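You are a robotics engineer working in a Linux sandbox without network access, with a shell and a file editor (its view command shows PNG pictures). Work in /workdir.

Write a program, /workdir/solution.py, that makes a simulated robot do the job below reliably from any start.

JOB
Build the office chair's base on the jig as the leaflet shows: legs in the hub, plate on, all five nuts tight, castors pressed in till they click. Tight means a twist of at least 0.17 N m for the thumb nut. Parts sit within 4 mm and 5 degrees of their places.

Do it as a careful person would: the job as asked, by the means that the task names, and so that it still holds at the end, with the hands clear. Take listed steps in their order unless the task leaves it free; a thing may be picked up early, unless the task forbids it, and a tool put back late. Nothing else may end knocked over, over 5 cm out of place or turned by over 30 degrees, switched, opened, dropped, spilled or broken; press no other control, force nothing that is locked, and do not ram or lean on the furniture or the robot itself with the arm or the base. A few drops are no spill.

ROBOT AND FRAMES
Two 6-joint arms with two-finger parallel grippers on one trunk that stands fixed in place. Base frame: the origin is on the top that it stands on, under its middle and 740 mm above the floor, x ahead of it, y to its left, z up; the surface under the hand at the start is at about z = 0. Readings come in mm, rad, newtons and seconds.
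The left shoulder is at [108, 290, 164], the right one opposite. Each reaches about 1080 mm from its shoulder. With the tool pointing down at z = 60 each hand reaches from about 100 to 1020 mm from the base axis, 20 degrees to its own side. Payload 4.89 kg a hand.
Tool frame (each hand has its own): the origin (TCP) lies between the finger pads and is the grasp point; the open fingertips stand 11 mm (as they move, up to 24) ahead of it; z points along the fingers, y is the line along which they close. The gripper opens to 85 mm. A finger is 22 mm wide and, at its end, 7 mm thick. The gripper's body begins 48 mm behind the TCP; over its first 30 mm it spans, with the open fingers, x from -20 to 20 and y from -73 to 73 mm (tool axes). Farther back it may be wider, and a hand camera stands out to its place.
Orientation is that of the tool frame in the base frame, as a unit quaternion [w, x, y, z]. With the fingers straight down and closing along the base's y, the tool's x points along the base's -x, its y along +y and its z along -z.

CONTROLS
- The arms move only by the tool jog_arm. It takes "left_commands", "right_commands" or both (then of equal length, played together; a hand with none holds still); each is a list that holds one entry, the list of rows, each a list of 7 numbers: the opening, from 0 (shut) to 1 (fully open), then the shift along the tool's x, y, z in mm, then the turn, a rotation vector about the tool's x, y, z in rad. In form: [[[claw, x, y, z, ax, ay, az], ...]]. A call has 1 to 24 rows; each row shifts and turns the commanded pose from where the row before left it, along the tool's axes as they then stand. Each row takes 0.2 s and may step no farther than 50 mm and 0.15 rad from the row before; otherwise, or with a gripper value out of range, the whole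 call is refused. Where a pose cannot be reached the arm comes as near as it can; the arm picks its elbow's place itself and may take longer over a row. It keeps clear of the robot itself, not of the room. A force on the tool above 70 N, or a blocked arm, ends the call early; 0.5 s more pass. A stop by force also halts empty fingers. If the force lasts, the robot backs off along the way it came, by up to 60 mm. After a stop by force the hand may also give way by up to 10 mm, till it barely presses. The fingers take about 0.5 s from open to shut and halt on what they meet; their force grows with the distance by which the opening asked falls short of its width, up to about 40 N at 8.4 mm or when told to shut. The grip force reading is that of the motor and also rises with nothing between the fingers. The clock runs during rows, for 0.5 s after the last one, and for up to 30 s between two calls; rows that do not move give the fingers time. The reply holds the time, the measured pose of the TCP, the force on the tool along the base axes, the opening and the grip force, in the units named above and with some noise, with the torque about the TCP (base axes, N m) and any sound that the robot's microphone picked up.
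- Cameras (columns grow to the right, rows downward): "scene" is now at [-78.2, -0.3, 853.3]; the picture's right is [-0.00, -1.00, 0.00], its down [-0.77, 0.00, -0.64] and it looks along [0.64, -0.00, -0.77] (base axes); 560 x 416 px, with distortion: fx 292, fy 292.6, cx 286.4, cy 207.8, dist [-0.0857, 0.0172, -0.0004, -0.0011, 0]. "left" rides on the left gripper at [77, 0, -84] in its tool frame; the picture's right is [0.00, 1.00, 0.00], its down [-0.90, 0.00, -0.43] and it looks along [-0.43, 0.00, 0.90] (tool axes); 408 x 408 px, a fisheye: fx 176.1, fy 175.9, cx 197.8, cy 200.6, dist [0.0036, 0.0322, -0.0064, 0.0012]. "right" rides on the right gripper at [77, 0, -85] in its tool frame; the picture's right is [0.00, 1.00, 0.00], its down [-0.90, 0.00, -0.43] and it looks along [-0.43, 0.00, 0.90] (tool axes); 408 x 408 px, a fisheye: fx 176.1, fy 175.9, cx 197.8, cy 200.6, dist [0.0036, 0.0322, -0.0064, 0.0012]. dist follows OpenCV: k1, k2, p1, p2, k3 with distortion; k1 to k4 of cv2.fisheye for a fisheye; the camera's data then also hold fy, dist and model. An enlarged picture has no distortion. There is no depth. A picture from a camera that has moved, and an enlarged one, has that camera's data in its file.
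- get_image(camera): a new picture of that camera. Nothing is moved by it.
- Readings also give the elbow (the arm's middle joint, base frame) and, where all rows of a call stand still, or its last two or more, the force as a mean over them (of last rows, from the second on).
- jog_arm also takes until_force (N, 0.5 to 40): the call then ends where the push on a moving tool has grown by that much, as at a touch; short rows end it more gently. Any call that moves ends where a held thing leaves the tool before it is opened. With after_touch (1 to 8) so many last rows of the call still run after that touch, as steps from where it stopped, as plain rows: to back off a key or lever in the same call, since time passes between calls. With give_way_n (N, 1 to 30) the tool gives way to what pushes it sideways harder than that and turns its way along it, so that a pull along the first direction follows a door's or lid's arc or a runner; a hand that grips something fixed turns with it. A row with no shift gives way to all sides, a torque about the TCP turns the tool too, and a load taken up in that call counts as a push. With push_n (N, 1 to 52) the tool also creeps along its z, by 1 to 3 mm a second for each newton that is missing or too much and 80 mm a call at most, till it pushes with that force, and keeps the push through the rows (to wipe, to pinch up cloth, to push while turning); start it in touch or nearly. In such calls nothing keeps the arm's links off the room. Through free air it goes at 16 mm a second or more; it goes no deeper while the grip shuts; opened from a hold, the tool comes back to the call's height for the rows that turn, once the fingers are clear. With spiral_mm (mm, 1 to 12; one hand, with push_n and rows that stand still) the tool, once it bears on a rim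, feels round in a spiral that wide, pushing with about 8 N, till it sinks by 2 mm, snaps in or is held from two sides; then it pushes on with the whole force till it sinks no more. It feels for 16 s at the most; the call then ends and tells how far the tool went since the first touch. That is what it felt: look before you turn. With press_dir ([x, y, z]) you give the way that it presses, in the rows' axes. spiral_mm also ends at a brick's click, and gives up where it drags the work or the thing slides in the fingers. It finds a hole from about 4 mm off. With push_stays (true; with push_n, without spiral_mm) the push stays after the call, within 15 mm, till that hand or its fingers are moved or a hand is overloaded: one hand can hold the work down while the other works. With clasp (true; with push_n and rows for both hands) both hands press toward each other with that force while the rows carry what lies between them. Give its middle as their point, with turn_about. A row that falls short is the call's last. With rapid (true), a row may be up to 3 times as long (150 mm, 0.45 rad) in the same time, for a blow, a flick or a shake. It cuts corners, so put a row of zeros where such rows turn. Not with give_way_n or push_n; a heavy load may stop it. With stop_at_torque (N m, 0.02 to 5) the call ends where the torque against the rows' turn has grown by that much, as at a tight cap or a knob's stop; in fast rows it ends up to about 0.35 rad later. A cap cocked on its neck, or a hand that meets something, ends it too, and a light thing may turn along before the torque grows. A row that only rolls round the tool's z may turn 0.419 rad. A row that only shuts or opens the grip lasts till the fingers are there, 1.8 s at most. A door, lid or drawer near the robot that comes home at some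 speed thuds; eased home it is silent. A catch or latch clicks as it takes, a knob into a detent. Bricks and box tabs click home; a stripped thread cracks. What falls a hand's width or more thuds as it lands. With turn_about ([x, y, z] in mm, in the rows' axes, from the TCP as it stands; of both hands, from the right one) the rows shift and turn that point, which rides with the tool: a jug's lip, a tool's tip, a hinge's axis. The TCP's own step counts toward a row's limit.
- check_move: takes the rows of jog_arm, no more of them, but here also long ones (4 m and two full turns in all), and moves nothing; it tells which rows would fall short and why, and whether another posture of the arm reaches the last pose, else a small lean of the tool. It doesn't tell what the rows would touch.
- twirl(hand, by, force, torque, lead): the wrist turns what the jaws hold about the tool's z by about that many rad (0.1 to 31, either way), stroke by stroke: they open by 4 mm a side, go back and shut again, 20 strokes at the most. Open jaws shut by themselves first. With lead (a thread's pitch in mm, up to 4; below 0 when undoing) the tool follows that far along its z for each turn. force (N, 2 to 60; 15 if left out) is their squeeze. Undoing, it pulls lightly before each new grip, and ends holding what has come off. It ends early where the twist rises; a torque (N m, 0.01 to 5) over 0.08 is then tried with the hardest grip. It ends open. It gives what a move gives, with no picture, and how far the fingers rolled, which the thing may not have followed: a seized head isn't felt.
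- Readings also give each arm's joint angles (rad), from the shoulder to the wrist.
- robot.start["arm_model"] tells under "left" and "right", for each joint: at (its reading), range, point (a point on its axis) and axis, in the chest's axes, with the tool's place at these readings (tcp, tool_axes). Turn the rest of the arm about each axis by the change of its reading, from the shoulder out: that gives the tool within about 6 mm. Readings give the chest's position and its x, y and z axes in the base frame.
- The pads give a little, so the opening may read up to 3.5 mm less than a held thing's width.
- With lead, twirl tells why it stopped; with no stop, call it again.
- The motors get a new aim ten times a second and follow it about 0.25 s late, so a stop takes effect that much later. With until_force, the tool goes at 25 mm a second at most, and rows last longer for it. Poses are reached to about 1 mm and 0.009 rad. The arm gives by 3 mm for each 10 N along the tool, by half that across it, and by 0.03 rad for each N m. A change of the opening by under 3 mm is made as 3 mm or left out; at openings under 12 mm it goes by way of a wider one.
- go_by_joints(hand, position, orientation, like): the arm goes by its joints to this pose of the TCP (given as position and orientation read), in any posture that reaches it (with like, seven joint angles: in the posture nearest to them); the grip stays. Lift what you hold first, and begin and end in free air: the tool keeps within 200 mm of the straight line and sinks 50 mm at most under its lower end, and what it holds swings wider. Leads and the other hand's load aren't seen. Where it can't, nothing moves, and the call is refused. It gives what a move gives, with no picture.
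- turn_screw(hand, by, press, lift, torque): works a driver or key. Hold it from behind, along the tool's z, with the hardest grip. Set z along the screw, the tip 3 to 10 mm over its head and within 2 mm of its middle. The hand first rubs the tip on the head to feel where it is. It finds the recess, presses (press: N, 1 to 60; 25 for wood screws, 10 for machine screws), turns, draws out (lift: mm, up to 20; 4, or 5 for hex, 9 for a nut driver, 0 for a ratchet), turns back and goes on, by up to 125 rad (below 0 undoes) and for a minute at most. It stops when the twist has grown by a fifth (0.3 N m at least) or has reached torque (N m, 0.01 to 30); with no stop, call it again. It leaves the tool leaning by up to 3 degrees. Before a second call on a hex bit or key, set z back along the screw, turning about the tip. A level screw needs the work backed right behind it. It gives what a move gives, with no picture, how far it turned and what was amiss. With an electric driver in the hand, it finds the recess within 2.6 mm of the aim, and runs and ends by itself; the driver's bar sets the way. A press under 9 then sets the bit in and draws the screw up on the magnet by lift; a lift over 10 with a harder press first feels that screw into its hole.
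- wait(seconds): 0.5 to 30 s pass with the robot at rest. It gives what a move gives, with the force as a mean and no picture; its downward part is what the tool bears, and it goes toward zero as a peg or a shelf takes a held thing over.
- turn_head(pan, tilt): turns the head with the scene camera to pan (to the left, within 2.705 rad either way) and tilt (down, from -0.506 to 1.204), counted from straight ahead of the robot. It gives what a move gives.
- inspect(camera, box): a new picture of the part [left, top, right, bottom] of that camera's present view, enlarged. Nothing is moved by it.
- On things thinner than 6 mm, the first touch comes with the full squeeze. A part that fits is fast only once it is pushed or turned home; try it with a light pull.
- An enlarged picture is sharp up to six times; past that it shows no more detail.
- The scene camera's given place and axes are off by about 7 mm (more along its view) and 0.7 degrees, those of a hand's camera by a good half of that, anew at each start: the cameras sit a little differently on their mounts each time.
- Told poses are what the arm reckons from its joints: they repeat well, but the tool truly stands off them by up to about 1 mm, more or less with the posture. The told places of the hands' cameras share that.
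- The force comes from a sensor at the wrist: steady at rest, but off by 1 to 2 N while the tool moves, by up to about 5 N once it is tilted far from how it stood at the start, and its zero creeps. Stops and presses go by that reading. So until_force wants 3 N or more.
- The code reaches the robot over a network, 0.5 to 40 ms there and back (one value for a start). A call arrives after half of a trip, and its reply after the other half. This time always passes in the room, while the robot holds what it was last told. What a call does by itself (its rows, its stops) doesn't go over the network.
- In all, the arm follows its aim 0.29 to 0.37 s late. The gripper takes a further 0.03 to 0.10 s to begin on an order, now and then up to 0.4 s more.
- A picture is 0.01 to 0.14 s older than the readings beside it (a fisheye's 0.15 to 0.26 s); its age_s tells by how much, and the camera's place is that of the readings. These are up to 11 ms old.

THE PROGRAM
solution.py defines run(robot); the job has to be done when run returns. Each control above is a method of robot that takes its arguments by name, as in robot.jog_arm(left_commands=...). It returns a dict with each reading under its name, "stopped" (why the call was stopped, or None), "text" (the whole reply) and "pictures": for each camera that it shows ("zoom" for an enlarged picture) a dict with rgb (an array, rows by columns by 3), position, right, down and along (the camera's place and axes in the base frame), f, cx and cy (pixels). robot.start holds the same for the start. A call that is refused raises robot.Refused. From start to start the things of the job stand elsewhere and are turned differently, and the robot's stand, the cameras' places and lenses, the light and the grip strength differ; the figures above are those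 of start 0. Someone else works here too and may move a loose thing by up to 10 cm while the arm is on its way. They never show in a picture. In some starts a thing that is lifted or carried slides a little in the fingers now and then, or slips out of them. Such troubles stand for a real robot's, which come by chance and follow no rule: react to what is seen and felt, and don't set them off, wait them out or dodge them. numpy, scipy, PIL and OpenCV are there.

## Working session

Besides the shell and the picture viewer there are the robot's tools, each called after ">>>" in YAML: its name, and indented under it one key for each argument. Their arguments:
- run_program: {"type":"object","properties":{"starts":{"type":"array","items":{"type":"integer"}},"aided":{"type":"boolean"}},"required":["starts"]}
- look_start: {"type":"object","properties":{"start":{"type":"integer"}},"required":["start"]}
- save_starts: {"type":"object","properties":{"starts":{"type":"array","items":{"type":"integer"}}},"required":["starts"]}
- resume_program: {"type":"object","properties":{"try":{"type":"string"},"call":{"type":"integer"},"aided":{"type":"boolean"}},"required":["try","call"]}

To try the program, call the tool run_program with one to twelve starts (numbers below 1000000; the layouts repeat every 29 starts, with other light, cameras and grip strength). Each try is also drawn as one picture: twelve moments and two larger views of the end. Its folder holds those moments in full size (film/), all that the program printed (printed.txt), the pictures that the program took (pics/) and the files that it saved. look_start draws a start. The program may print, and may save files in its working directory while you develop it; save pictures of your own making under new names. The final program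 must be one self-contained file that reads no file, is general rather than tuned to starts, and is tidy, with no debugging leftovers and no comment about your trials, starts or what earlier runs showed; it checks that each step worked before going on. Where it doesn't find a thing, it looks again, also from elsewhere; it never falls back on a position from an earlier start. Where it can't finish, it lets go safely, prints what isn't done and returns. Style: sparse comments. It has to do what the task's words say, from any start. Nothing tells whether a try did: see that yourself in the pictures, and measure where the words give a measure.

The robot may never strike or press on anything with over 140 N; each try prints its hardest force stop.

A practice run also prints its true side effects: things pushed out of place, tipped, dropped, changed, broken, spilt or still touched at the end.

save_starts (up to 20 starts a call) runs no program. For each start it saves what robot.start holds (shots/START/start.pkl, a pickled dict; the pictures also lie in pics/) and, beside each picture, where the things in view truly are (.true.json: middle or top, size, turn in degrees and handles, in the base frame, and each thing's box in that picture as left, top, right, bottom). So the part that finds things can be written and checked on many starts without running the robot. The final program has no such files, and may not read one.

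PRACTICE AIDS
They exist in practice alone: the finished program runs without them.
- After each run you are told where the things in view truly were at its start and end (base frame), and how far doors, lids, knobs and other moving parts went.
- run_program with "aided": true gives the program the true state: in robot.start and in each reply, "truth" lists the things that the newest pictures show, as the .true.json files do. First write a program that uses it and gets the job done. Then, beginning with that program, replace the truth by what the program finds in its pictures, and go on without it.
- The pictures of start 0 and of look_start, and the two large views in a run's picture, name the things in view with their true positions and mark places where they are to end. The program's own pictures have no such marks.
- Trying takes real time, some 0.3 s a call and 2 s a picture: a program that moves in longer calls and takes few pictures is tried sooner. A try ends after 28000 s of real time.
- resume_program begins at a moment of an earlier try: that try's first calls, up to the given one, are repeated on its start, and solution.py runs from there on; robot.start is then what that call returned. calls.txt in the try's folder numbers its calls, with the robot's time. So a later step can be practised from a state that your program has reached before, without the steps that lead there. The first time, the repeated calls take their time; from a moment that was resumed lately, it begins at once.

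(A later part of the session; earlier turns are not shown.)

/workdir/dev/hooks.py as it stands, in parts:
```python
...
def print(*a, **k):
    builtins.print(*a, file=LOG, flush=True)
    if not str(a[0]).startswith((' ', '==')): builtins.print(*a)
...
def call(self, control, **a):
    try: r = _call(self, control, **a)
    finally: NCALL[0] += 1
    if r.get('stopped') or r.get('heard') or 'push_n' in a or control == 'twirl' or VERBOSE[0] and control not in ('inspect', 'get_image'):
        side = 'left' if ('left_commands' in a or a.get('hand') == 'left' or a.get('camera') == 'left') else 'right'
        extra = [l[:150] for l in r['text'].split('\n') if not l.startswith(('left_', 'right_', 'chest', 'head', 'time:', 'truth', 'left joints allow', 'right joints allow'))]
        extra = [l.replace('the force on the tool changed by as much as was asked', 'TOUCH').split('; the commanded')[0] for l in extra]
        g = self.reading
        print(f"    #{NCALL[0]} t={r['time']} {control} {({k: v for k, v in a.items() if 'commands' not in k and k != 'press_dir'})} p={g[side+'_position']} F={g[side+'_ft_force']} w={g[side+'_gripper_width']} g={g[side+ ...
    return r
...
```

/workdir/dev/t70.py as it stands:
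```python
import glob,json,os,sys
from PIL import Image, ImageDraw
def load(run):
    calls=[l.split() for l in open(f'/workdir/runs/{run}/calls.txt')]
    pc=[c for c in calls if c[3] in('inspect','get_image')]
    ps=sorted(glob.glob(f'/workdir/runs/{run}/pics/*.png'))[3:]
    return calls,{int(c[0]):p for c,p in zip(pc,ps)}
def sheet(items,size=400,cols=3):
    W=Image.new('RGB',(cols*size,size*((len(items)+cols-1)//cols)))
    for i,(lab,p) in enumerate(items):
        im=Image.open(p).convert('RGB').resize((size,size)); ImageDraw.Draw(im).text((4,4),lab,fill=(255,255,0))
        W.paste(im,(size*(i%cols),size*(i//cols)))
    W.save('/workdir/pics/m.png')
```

View /workdir/pics/m.png

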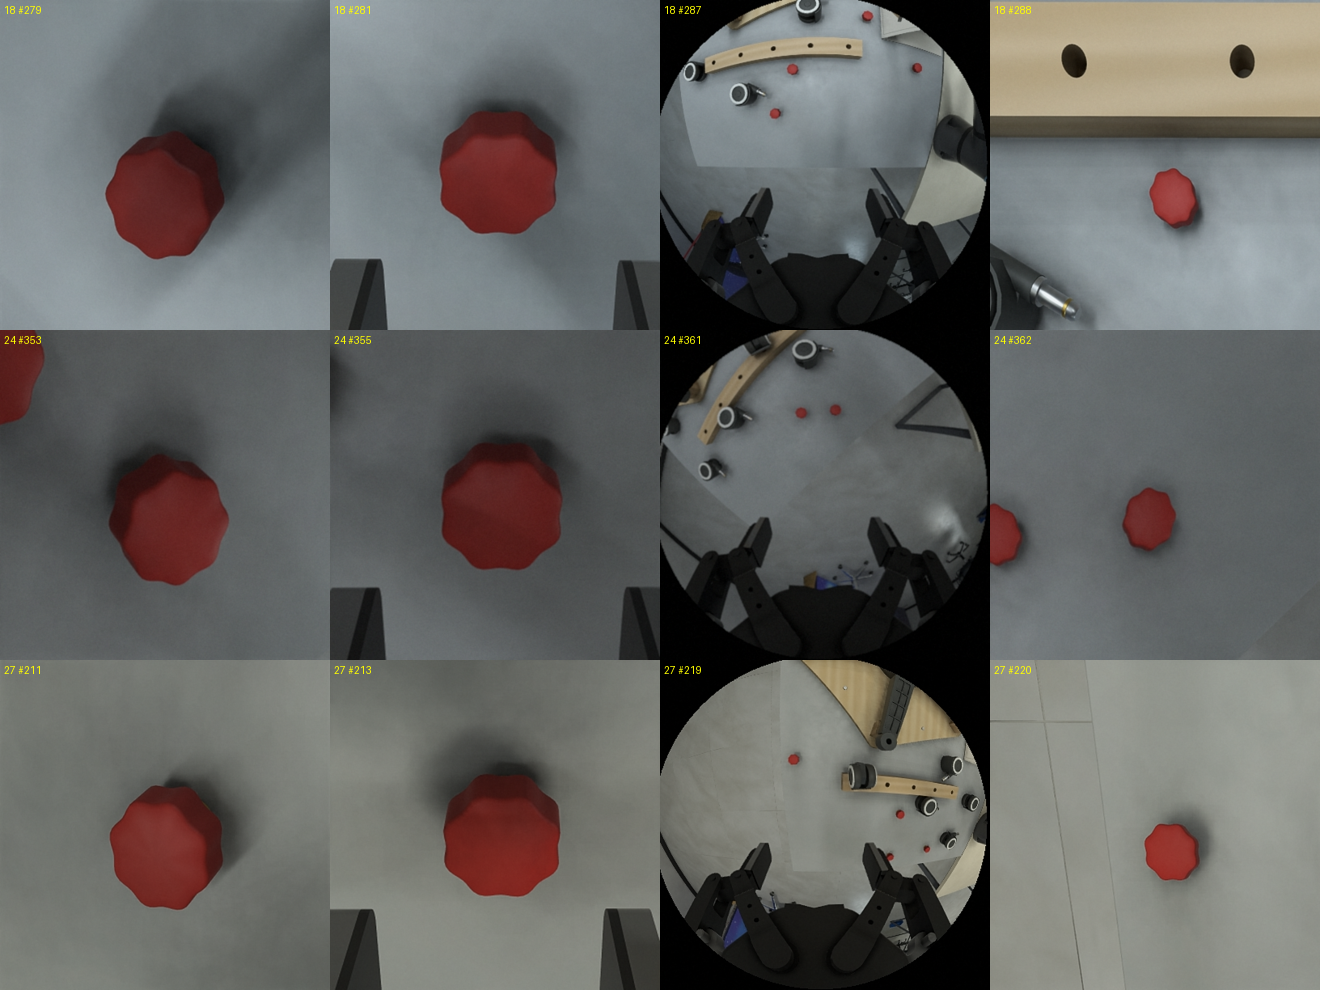

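```bash
cd /workdir/dev; python3 - <<'E'
from t70 import *
import numpy as np
def spot(p):
    d=json.load(open(p[:-4]+'.json')); im=np.array(Image.open(p).convert('RGB')).astype(float)
    m=(im[...,0]>1.8*im[...,1]+5); h,w=m.shape
    import scipy.ndimage as nd
    lab,n=nd.label(m); cs=nd.center_of_mass(m,lab,range(1,n+1)); sz=nd.sum(m,lab,range(1,n+1))
    out=[]
    for (v,u),a in zip(cs,sz):
        if a<300: continue
        r=np.array(d['along'])+np.array(d['right'])*(u-d['cx'])/d['f']+np.array(d['down'])*(v-d['cy'])/d['f']
        e=np.array(d['position']); out.append((e+r*(14-e[2])/r[2]).round(0)[:2].tolist())
    return out
for s,n in ((18,281),(24,355),(27,213)):
    calls,P=load(f'049_start{s}')
    ks=sorted(P); i=ks.index(n)
    for k in ks[i-1:i+7]:
        if 'zoom' in P[k]: print(s,k,spot(P[k]))
E
```

```text
18 279 [[483.0, 353.0]]
18 281 [[483.0, 358.0]]
18 288 [[539.0, 281.0]]
18 291 [[539.0, 281.0]]
18 294 [[537.0, 281.0]]
18 296 [[541.0, 282.0]]
24 353 [[601.0, 455.0], [599.0, 497.0]]
24 355 [[600.0, 499.0]]
24 362 [[548.0, 493.0], [603.0, 448.0]]
24 365 [[547.0, 494.0]]
24 367 [[547.0, 494.0]]
24 369 [[547.0, 496.0]]
27 211 [[827.0, 220.0]]
27 213 [[827.0, 220.0]]
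27 220 [[884.0, 224.0]]
27 223 [[884.0, 225.0]]
27 225 [[884.0, 224.0]]
27 227 [[881.0, 222.0]]
```

```bash
cd /workdir/dev; cat src/a_geometry.py src/f_bench.py
```

```text
"""Builds the office chair's base on the jig: legs, clamp plate, thumb nuts, castors.

Lengths are in mm and poses are 4 x 4 matrices in the robot's base frame. Parts are found by fitting
edge models to the pictures, and every grasp and path is checked against a model of the bench.
"""
import contextlib
import itertools
import re
from collections import Counter, namedtuple
from dataclasses import dataclass

import cv2
import numpy as np
from scipy.optimize import least_squares
from scipy.spatial import ConvexHull
from scipy.spatial.transform import Rotation


class Trouble(Exception):
    """A step did not work."""


# ---------------------------------------------------------------- geometry

def shift(x=0.0, y=0.0, z=0.0):
    pose = np.eye(4)
    pose[:3, 3] = x, y, z
    return pose


def turn(axis, degrees):
    i, j = {"x": (1, 2), "y": (2, 0), "z": (0, 1)}[axis]
    c, s = np.cos(np.radians(degrees)), np.sin(np.radians(degrees))
    pose = np.eye(4)
    pose[i, i], pose[i, j], pose[j, i], pose[j, j] = c, -s, s, c
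    return pose


def frame(position, rotation):
    pose = shift(*position)
    pose[:3, :3] = rotation
    return pose


def twist(vector):
    return frame(vector[:3], Rotation.from_rotvec(vector[3:]).as_matrix())


def untwist(pose):
    return np.r_[pose[:3, 3], Rotation.from_matrix(pose[:3, :3]).as_rotvec()]


def carry(pose, points):
    """Points (n, 3) moved by a pose, or by each of a stack of poses."""
    points = np.asarray(points, float)
    moved = points @ np.swapaxes(pose[..., :3, :3], -1, -2)
    return moved + (pose[..., :3, 3] if points.ndim == 1 else pose[..., None, :3, 3])


def unit(vector):
    vector = np.asarray(vector, float)
    return vector / np.maximum(np.linalg.norm(vector, axis=-1, keepdims=True), 1e-9)


def heading(pose):
    return np.degrees(np.arctan2(pose[1, 0], pose[0, 0]))


def lean(pose):
    return np.degrees(np.arccos(np.clip(pose[..., 2, 2], -1, 1)))


def apart(a, b):
    """Distance and angle in degrees between two poses."""
    step = untwist(inv(a) @ b)
    return np.linalg.norm(step[:3]), np.degrees(np.linalg.norm(step[3:]))


inv = np.linalg.inv
norm = np.linalg.norm
DOWN = turn("y", 180)


# ---------------------------------------------------------------- finding things

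def resting(shape, up):
    """The pose in which a shape lies on the plane z = 0 with this side up, its centre over the origin."""
    pose = frame((0, 0, 0), Rotation.align_vectors([[0, 0, 1]], [up])[0].as_matrix())
    x, y, _ = carry(pose, shape.centre)
    return shift(-x, -y, -carry(pose, shape.corners)[:, 2].min()) @ pose


def tops(points, things):
    """The height of the things over each point of the table."""
    heights = np.arange(0.0, 140)
    columns = np.c_[np.repeat(points[:, :2], len(heights), axis=0), np.tile(heights, len(points)), np.zeros(len(heights) * len(points))]
    return ((gap(columns, things, 1.0) <= 0).reshape(len(points), -1) * heights).max(1)


def about(point, *turns):
    return [shift(*point) @ pose @ shift(*np.negative(point)) for pose in itertools.chain(*turns)]


@dataclass(eq=False)
class Kind:
    """How a kind of part is looked for. It may lie with any of ups on top, and is laid down with the first steady ones."""
    name: str
    shape: Shape
    count: int
    colour: str
    area: float
    bridge: int
    ups: list
    steady: int
    headings: range
    lookalikes: list
    span: float
    step: float
    distance: float
    evidence: float


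LEGS = Kind("leg", LEG, count=5, colour="dark", area=3500, bridge=4, span=48, step=6, distance=260, evidence=28,
            ups=[(-0.168, 0, 0.986), (1, 0, 0), (-0.04, 1, 0), (-0.04, -1, 0), (0.1, 0, -1), *box([0], (-1, 1), (-1, 1))], steady=5,
            headings=range(0, 360, 4), lookalikes=[shift(x) for x in range(-36, 37, 3)])
PLATES = Kind("clamp plate", PLATE, count=1, colour="brass", area=3500, bridge=4, span=40, step=4, distance=220, evidence=15,
              ups=[(0, 0, 1)], steady=1, headings=range(0, 72, 6), lookalikes=[turn("z", angle) for angle in range(-36, 36)])
NUTS = Kind("thumb nut", NUT, count=5, colour="red", area=120, bridge=1, span=12, step=1.5, distance=170, evidence=-5,
            ups=[(0, 0, 1), (0, 0, -1), (1, 0, 0), (0.87, 0, 0.49)], steady=3, headings=range(0, 360, 15),
            lookalikes=[turn("z", angle) for angle in range(-20, 25, 5)])
CASTORS = Kind("castor", CASTOR, count=5, colour="dark", area=900, bridge=7, span=28, step=4, distance=200, evidence=28,
               ups=[(0, 1, 0), (0, -1, 0), *circle((0, 0, 0), "y", 1, np.arange(0, 360, 30))[1]], steady=2, headings=range(0, 360, 15),
               lookalikes=about(AXLE, (turn("y", angle) @ turn("z", flip) for angle in range(0, 360, 4) for flip in (0, 180))))
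KINDS = {kind.shape: kind for kind in (LEGS, PLATES, NUTS, CASTORS)}
TABLE = np.array([(-470, 290), (-620, 645)])
CELL = 2.5
SURE, CERTAIN = 0.48, 0.78


class Bench:
    """The robot's latest readings, and where everything is."""

    def __init__(self, robot):
        self.robot, self.reading, self.clicked = robot, robot.start, False
        self.lenses = robot.start["pictures"]
        self.arms = self.left, self.right = Arm(self, "left"), Arm(self, "right")
        self.room, self.jig, self.hub, self.leaflet = (Thing(shape, np.eye(4)) for shape in (ROOM, JIG, HUB, LEAFLET))
        self.things = [self.room, self.jig, self.hub, self.leaflet, Thing(MAST, np.eye(4))]

    def call(self, control, **arguments):
        try:
            reply = getattr(self.robot, control)(**arguments)
        except self.robot.Refused as refusal:
            raise Trouble(f"{control} was refused: {refusal}") from refusal
        self.reading = {**self.reading, **reply}
        for sound in re.findall("snap|click|pop", str(reply.get("heard"))):
            self.clicked = sound != "pop"
        return reply

    def body(self):
        return np.vstack([arm.body() for arm in self.arms])

    def nearer_arm(self, point):
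        return self.left if point[1] > 0 else self.right

    def loose(self, kind=None):
        return [thing for thing in self.things if thing.loose and (kind is None or thing.shape is kind.shape)]

    def missing(self, kind):
        return kind.count - sum(thing.shape is kind.shape for thing in self.things)

    def around(self, thing=None):
        """What may hide the thing."""
        return [other for other in self.things if other is not thing and other.shape not in (ROOM, MAST)]

    def set_hub(self, pose):
        self.hub.pose = shift(*pose[:2, 3], HUB_TOP) @ turn("z", heading(pose))
        self.jig.pose = self.room.pose = self.hub.pose @ shift(z=-HUB_TOP)

    def find_jig(self):
        pictures = [Picture(data, np.eye(4), self.body()) for data in self.lenses.values()]
        for _ in range(3):
            guesses = search(JIG, [shift(690) @ turn("z", angle) for angle in range(-32, 33, 8)], pictures, 240, 12, count=6)
            guesses = [fit(JIG, pose, pictures, (20, 20, 0.1, 0.1, 0.1, 8), (20, 12, 8)).pose @ shift(z=HUB_TOP) for pose in guesses]
            found = [fit(HUB, pose, [picture], (15, 15, 0.1, 0.1, 0.1, 3), (16, 10, 6)) for pose in guesses for picture in pictures]
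            pose, share, _ = likeliest(found)
            if share > 0.55:
                self.set_hub(pose)
                self.leaflet.pose = self.jig.pose @ shift(-260)
                return self.find_leaflet(pictures)
            pictures = [Picture(self.call("inspect", camera="scene", box=[110, 60, 450, 320])["pictures"]["zoom"], np.eye(4), self.body())]
            pictures += [arm.picture() for arm in self.arms]
        raise Trouble("the jig was not found")

    def find_leaflet(self, pictures):
        expected = shift(*self.leaflet.pose[:2, 3]) @ turn("z", heading(self.leaflet.pose))
        poses = search(LEAFLET, [expected @ turn("z", angle) for angle in range(-24, 25, 3)], pictures, 200, 10)
        self.leaflet.pose = likeliest(fit(LEAFLET, pose, pictures, (10, 10, 0.1, 0.1, 0.1, 2), (14, 10, 7)) for pose in (poses[0], expected)).pose

    def calibrate(self, arm):
        """Finds how the hand's camera sits on its mount, from views of the hub from all round."""
        top, pictures = self.hub.pose[:3, 3], []
        views = [(0, 0, roll, aside) for roll, aside in ((0, 0), (100, 50), (170, -40), (-100, 50), (0, -70), (0, 70))]
        views += [(side, 30, 0, 0) for side in (90, 180, 270)]
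        poses = []
        for side, tilt, roll, aside in views:
            options = np.array([shift(*top) @ turn("z", side) @ turn("y", tilt + more) @ turn("z", roll - side) @ DOWN @ shift(-77, aside, -back)
                                for more in (0, -15, 15) for back in (135, 180, 230)])
            poses += list(options[arm.clearance(options, 85, self.things) > 8][:1])
        if len(poses) < 4:
            raise Trouble(f"the {arm.side} camera cannot be brought over the hub")
        arm.claw, arm.mount, tops = 1.0, np.eye(4), []
        for pose in sorted(poses, key=lambda pose: arm.solve(pose[None])[0][0, 5]):
            arm.travel(pose)
            picture = arm.picture(self.hub.pose[:3, 3], 100)
            guess = search(HUB, [self.hub.pose @ turn("z", angle) for angle in (-6, -3, 0, 3, 6)], [picture], 30, 3)[0]
            seen = fit(HUB, guess, [picture], (5, 5, 4, 0.1, 0.1, 3)).pose
            if not pictures:
                self.set_hub(seen)
            pictures.append(picture)
            tops.append(carry(inv(picture.told), seen[:3, 3]))

        def misses(numbers):
            seen = [carry(picture.told @ twist(numbers[:6]), top) for picture, top in zip(pictures, tops)]
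            return np.r_[np.ravel(seen - np.r_[numbers[6:], HUB_TOP]), numbers[:3] / 4, np.degrees(numbers[3:6]) / 0.5]

        numbers = least_squares(misses, np.r_[np.zeros(6), top[:2]], loss="soft_l1").x
        for picture in pictures:
            picture.mount = twist(numbers[:6])
        pose = frame((*numbers[6:], HUB_TOP), self.hub.pose[:3, :3])
        pose, share, _ = fit(HUB, pose, pictures, (8, 8, 0.3, 0.05, 0.05, 2), (4, 2.5, 1.5, 0.8, 0.8),
                             pivot=pose, mount_slack=(4, 4, 4, 0.5, 0.5, 0.5))
        if share < 0.6:
            raise Trouble(f"the {arm.side} camera does not show the hub clearly")
        arm.mount = pictures[0].mount
        self.set_hub(pose)

    def ground(self, points):
        """The height of what is fixed under each point."""
        return tops(points, [thing for thing in self.things if not thing.loose and thing.shape not in (LEAFLET, CASTOR)])

    def possible(self, shape, pose, scenery):
        """Whether a part has room to be there."""
        inside = gap(placed(pose, shape.skin()), [self.room, *(thing for thing in scenery if not thing.loose)], 1.0) < -5
        return inside.mean() < 0.2 and gap(np.r_[carry(pose, shape.centre), 0][None], scenery)[0] > 2

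    def recognise(self, kind, point, pictures, scenery):
        """The best fit of this kind of part near a point, in any way that it can lie."""
        grounds = self.ground(np.vstack([point, circle(point, "z", 0.7 * kind.shape.radius, np.arange(0, 360, 60))[0]]))
        rests = [resting(kind.shape, up) for up in kind.ups]
        poses = [shift(*point[:2], height) @ turn("z", angle) @ rest for height in np.unique(6 * np.round(grounds / 6))
                 for rest in rests for angle in kind.headings]
        slack = (5, 5, 5, 5, 5, 10) if len(pictures) > 1 else (5, 5, 0.04 * kind.shape.radius, 4, 4, 10)
        found = [fit(kind.shape, pose, pictures, slack, kind.step * np.array([1.5, 1, 0.5, 0.25]), scenery)
                 for pose in search(kind.shape, poses, pictures, kind.span, kind.step, scenery, count=6)]
        best = likeliest(found).pose
        found += [fit(kind.shape, pose, pictures, slack, (2.5, 1.5, 1), scenery)
                  for pose in search(kind.shape, best @ np.array(kind.lookalikes), pictures, 1.5, 1.5, scenery)]
        return likeliest([each for each in found if self.possible(kind.shape, each.pose, scenery)] + [Fit(best, 0.0, -np.inf)])

    def patches(self, picture):
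        """A map of the table from one picture: its cells' places, which are in view, and their colours."""
        cells = box(*(np.arange(*ends, CELL) for ends in TABLE), [18]).reshape(len(np.arange(*TABLE[0], CELL)), -1, 3)
        cells = carry(self.jig.pose, cells)
        seen = unit(picture.eye - cells)[..., 2] > 0.55
        seen[seen] = picture.shows(cells[seen], [self.leaflet], skin=-12)
        seen = cv2.erode(seen.astype(np.uint8), np.ones((9, 9))) > 0
        image = sample(picture.smooth(1)[0], picture.project(cells)) ** 2 + 0.01
        bare = seen & (norm(cells[..., :2] - self.hub.pose[:2, 3], axis=2) > 270)
        red, green, blue = np.moveaxis(image / np.median(image[bare if bare.sum() > 500 else ...].reshape(-1, 3), axis=0), -1, 0)
        light = cv2.morphologyEx(np.float32(blue * seen), cv2.MORPH_CLOSE, cv2.getStructuringElement(cv2.MORPH_ELLIPSE, (29, 29)))
        colours = {"red": red > 1.55 * green, "brass": (green > 1.43 * blue) & (red < 1.5 * green),
                   "dark": (green < 0.66 * light.clip(1)) & (red < 1.25 * green) & (blue > 0.75 * green)}
        return cells, seen, {kind: seen & (cv2.morphologyEx((colours[kind.colour] & seen).astype(np.uint8), cv2.MORPH_CLOSE,
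                                                            np.ones((kind.bridge,) * 2)) > 0) for kind in KINDS.values()}

    def survey(self, arm):
        """Brings the loose things up to date with what the hand's camera sees from where it is."""
        picture = arm.picture()
        cells, seen, colours = self.patches(picture)

        def tint(thing):
            """How much of the thing's outline has its colour; nan where little of it shows."""
            near = seen.copy()
            near[near] = thing.hides(cells[near], picture.eye, 1.0)
            near[near] = picture.shows(cells[near], self.around(thing))
            return colours[KINDS[thing.shape]][near].mean() if near.sum() * CELL ** 2 > KINDS[thing.shape].area else np.nan

        for thing in self.loose():
            if thing is not arm.load and tint(thing) < 0.5:
                if fit(thing.shape, thing.pose, [picture], (2, 2, 1, 1, 1, 2), (4, 3), self.around(thing)).share < SURE:
                    self.things.remove(thing)
        self.check_seats(arm, picture)
        for kind in KINDS.values():
            tried = []
            while self.missing(kind) and len(tried) < 6:
                point = self.blob(kind, picture, cells, colours[kind], tried)
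                if point is None:
                    break
                pose, share, evidence = self.recognise(kind, point, [arm.picture(point, kind.shape.radius + kind.span)], self.around())
                thing = Thing(kind.shape, pose, loose=True)
                if evidence > kind.evidence and (share > CERTAIN or share > SURE and tint(thing) > 0.5):
                    self.things.append(thing)
                else:
                    tried.append(point)

    def check_seats(self, arm, picture):
        """Looks for missing legs and castors in their seats, where colour does not tell them from what holds them."""
        legs = [thing for thing in self.things if thing.shape is LEG]
        tilted = about((57, 0, -20), (turn("y", angle) for angle in range(-16, 17, 4)))
        swivelled = [turn("z", angle) for angle in CASTORS.headings]
        seats = [(LEGS, slot, carry(slot, LEG.centre), tilted, range(0, 43, 6)) for slot in self.hub.pose @ np.array(FIFTHS)
                 if all(norm(leg.centre - carry(slot, LEG.centre)) > 60 for leg in legs)]
        seats += [(CASTORS, leg.pose @ SOCKET, (leg.pose @ SOCKET)[:3, 3], swivelled, (3, 9)) for leg in legs if not leg.loose]
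        for kind, seat, point, turns, heights in seats:
            point, scenery = point + (0, 0, 25), self.around()
            if self.missing(kind) and picture.shows(point[None], scenery)[0]:
                pictures = [arm.picture(point, kind.shape.radius + 20)]
                poses = [seat @ shift(z=z) @ pose for z in heights for pose in turns]
                pose, share, evidence = likeliest(fit(kind.shape, pose, pictures, (2, 2, 3, 2, 3, 8), (4, 2.5, 1.5), scenery)
                                                  for pose in search(kind.shape, poses, pictures, 3, 3, scenery))
                if share > 0.65 and evidence > kind.evidence / 2:
                    self.things.append(Thing(kind.shape, pose, loose=True))

    def blob(self, kind, picture, cells, mask, tried):
        """The middle of a patch of this kind's colour that nothing known accounts for."""
        mask, alike = mask.copy(), (HUB, LEG, CASTOR) if kind.colour == "dark" else (kind.shape,)
        for thing in self.around():
            if thing.shape in alike:
                mask[mask] = ~thing.hides(cells[mask], picture.eye, -6)
        for point in tried:
            mask &= norm(np.cross(cells - point, unit(picture.eye - point)), axis=2) > 0.8 * kind.span
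        mask = cv2.morphologyEx(mask.astype(np.uint8), cv2.MORPH_OPEN, np.ones((3, 3) if kind is NUTS else (5, 5)))
        count, labels, stats, _ = cv2.connectedComponentsWithStats(mask)
        if count == 1 or stats[1:, cv2.CC_STAT_AREA].max() * CELL ** 2 < kind.area:
            return None
        patch = cells[labels == 1 + np.argmax(stats[1:, cv2.CC_STAT_AREA])]
        point = patch[np.argmax(norm(patch - patch.mean(0), axis=1))]
        for reach in (1.8, 1.1, 0.9):
            point = patch[norm(patch - point, axis=1) < reach * kind.shape.radius].mean(0)
        sight = np.linspace(picture.eye, point, 100)
        return sight[np.argmax(sight[:, 2] - self.ground(sight) < point[2] + 1)]
```

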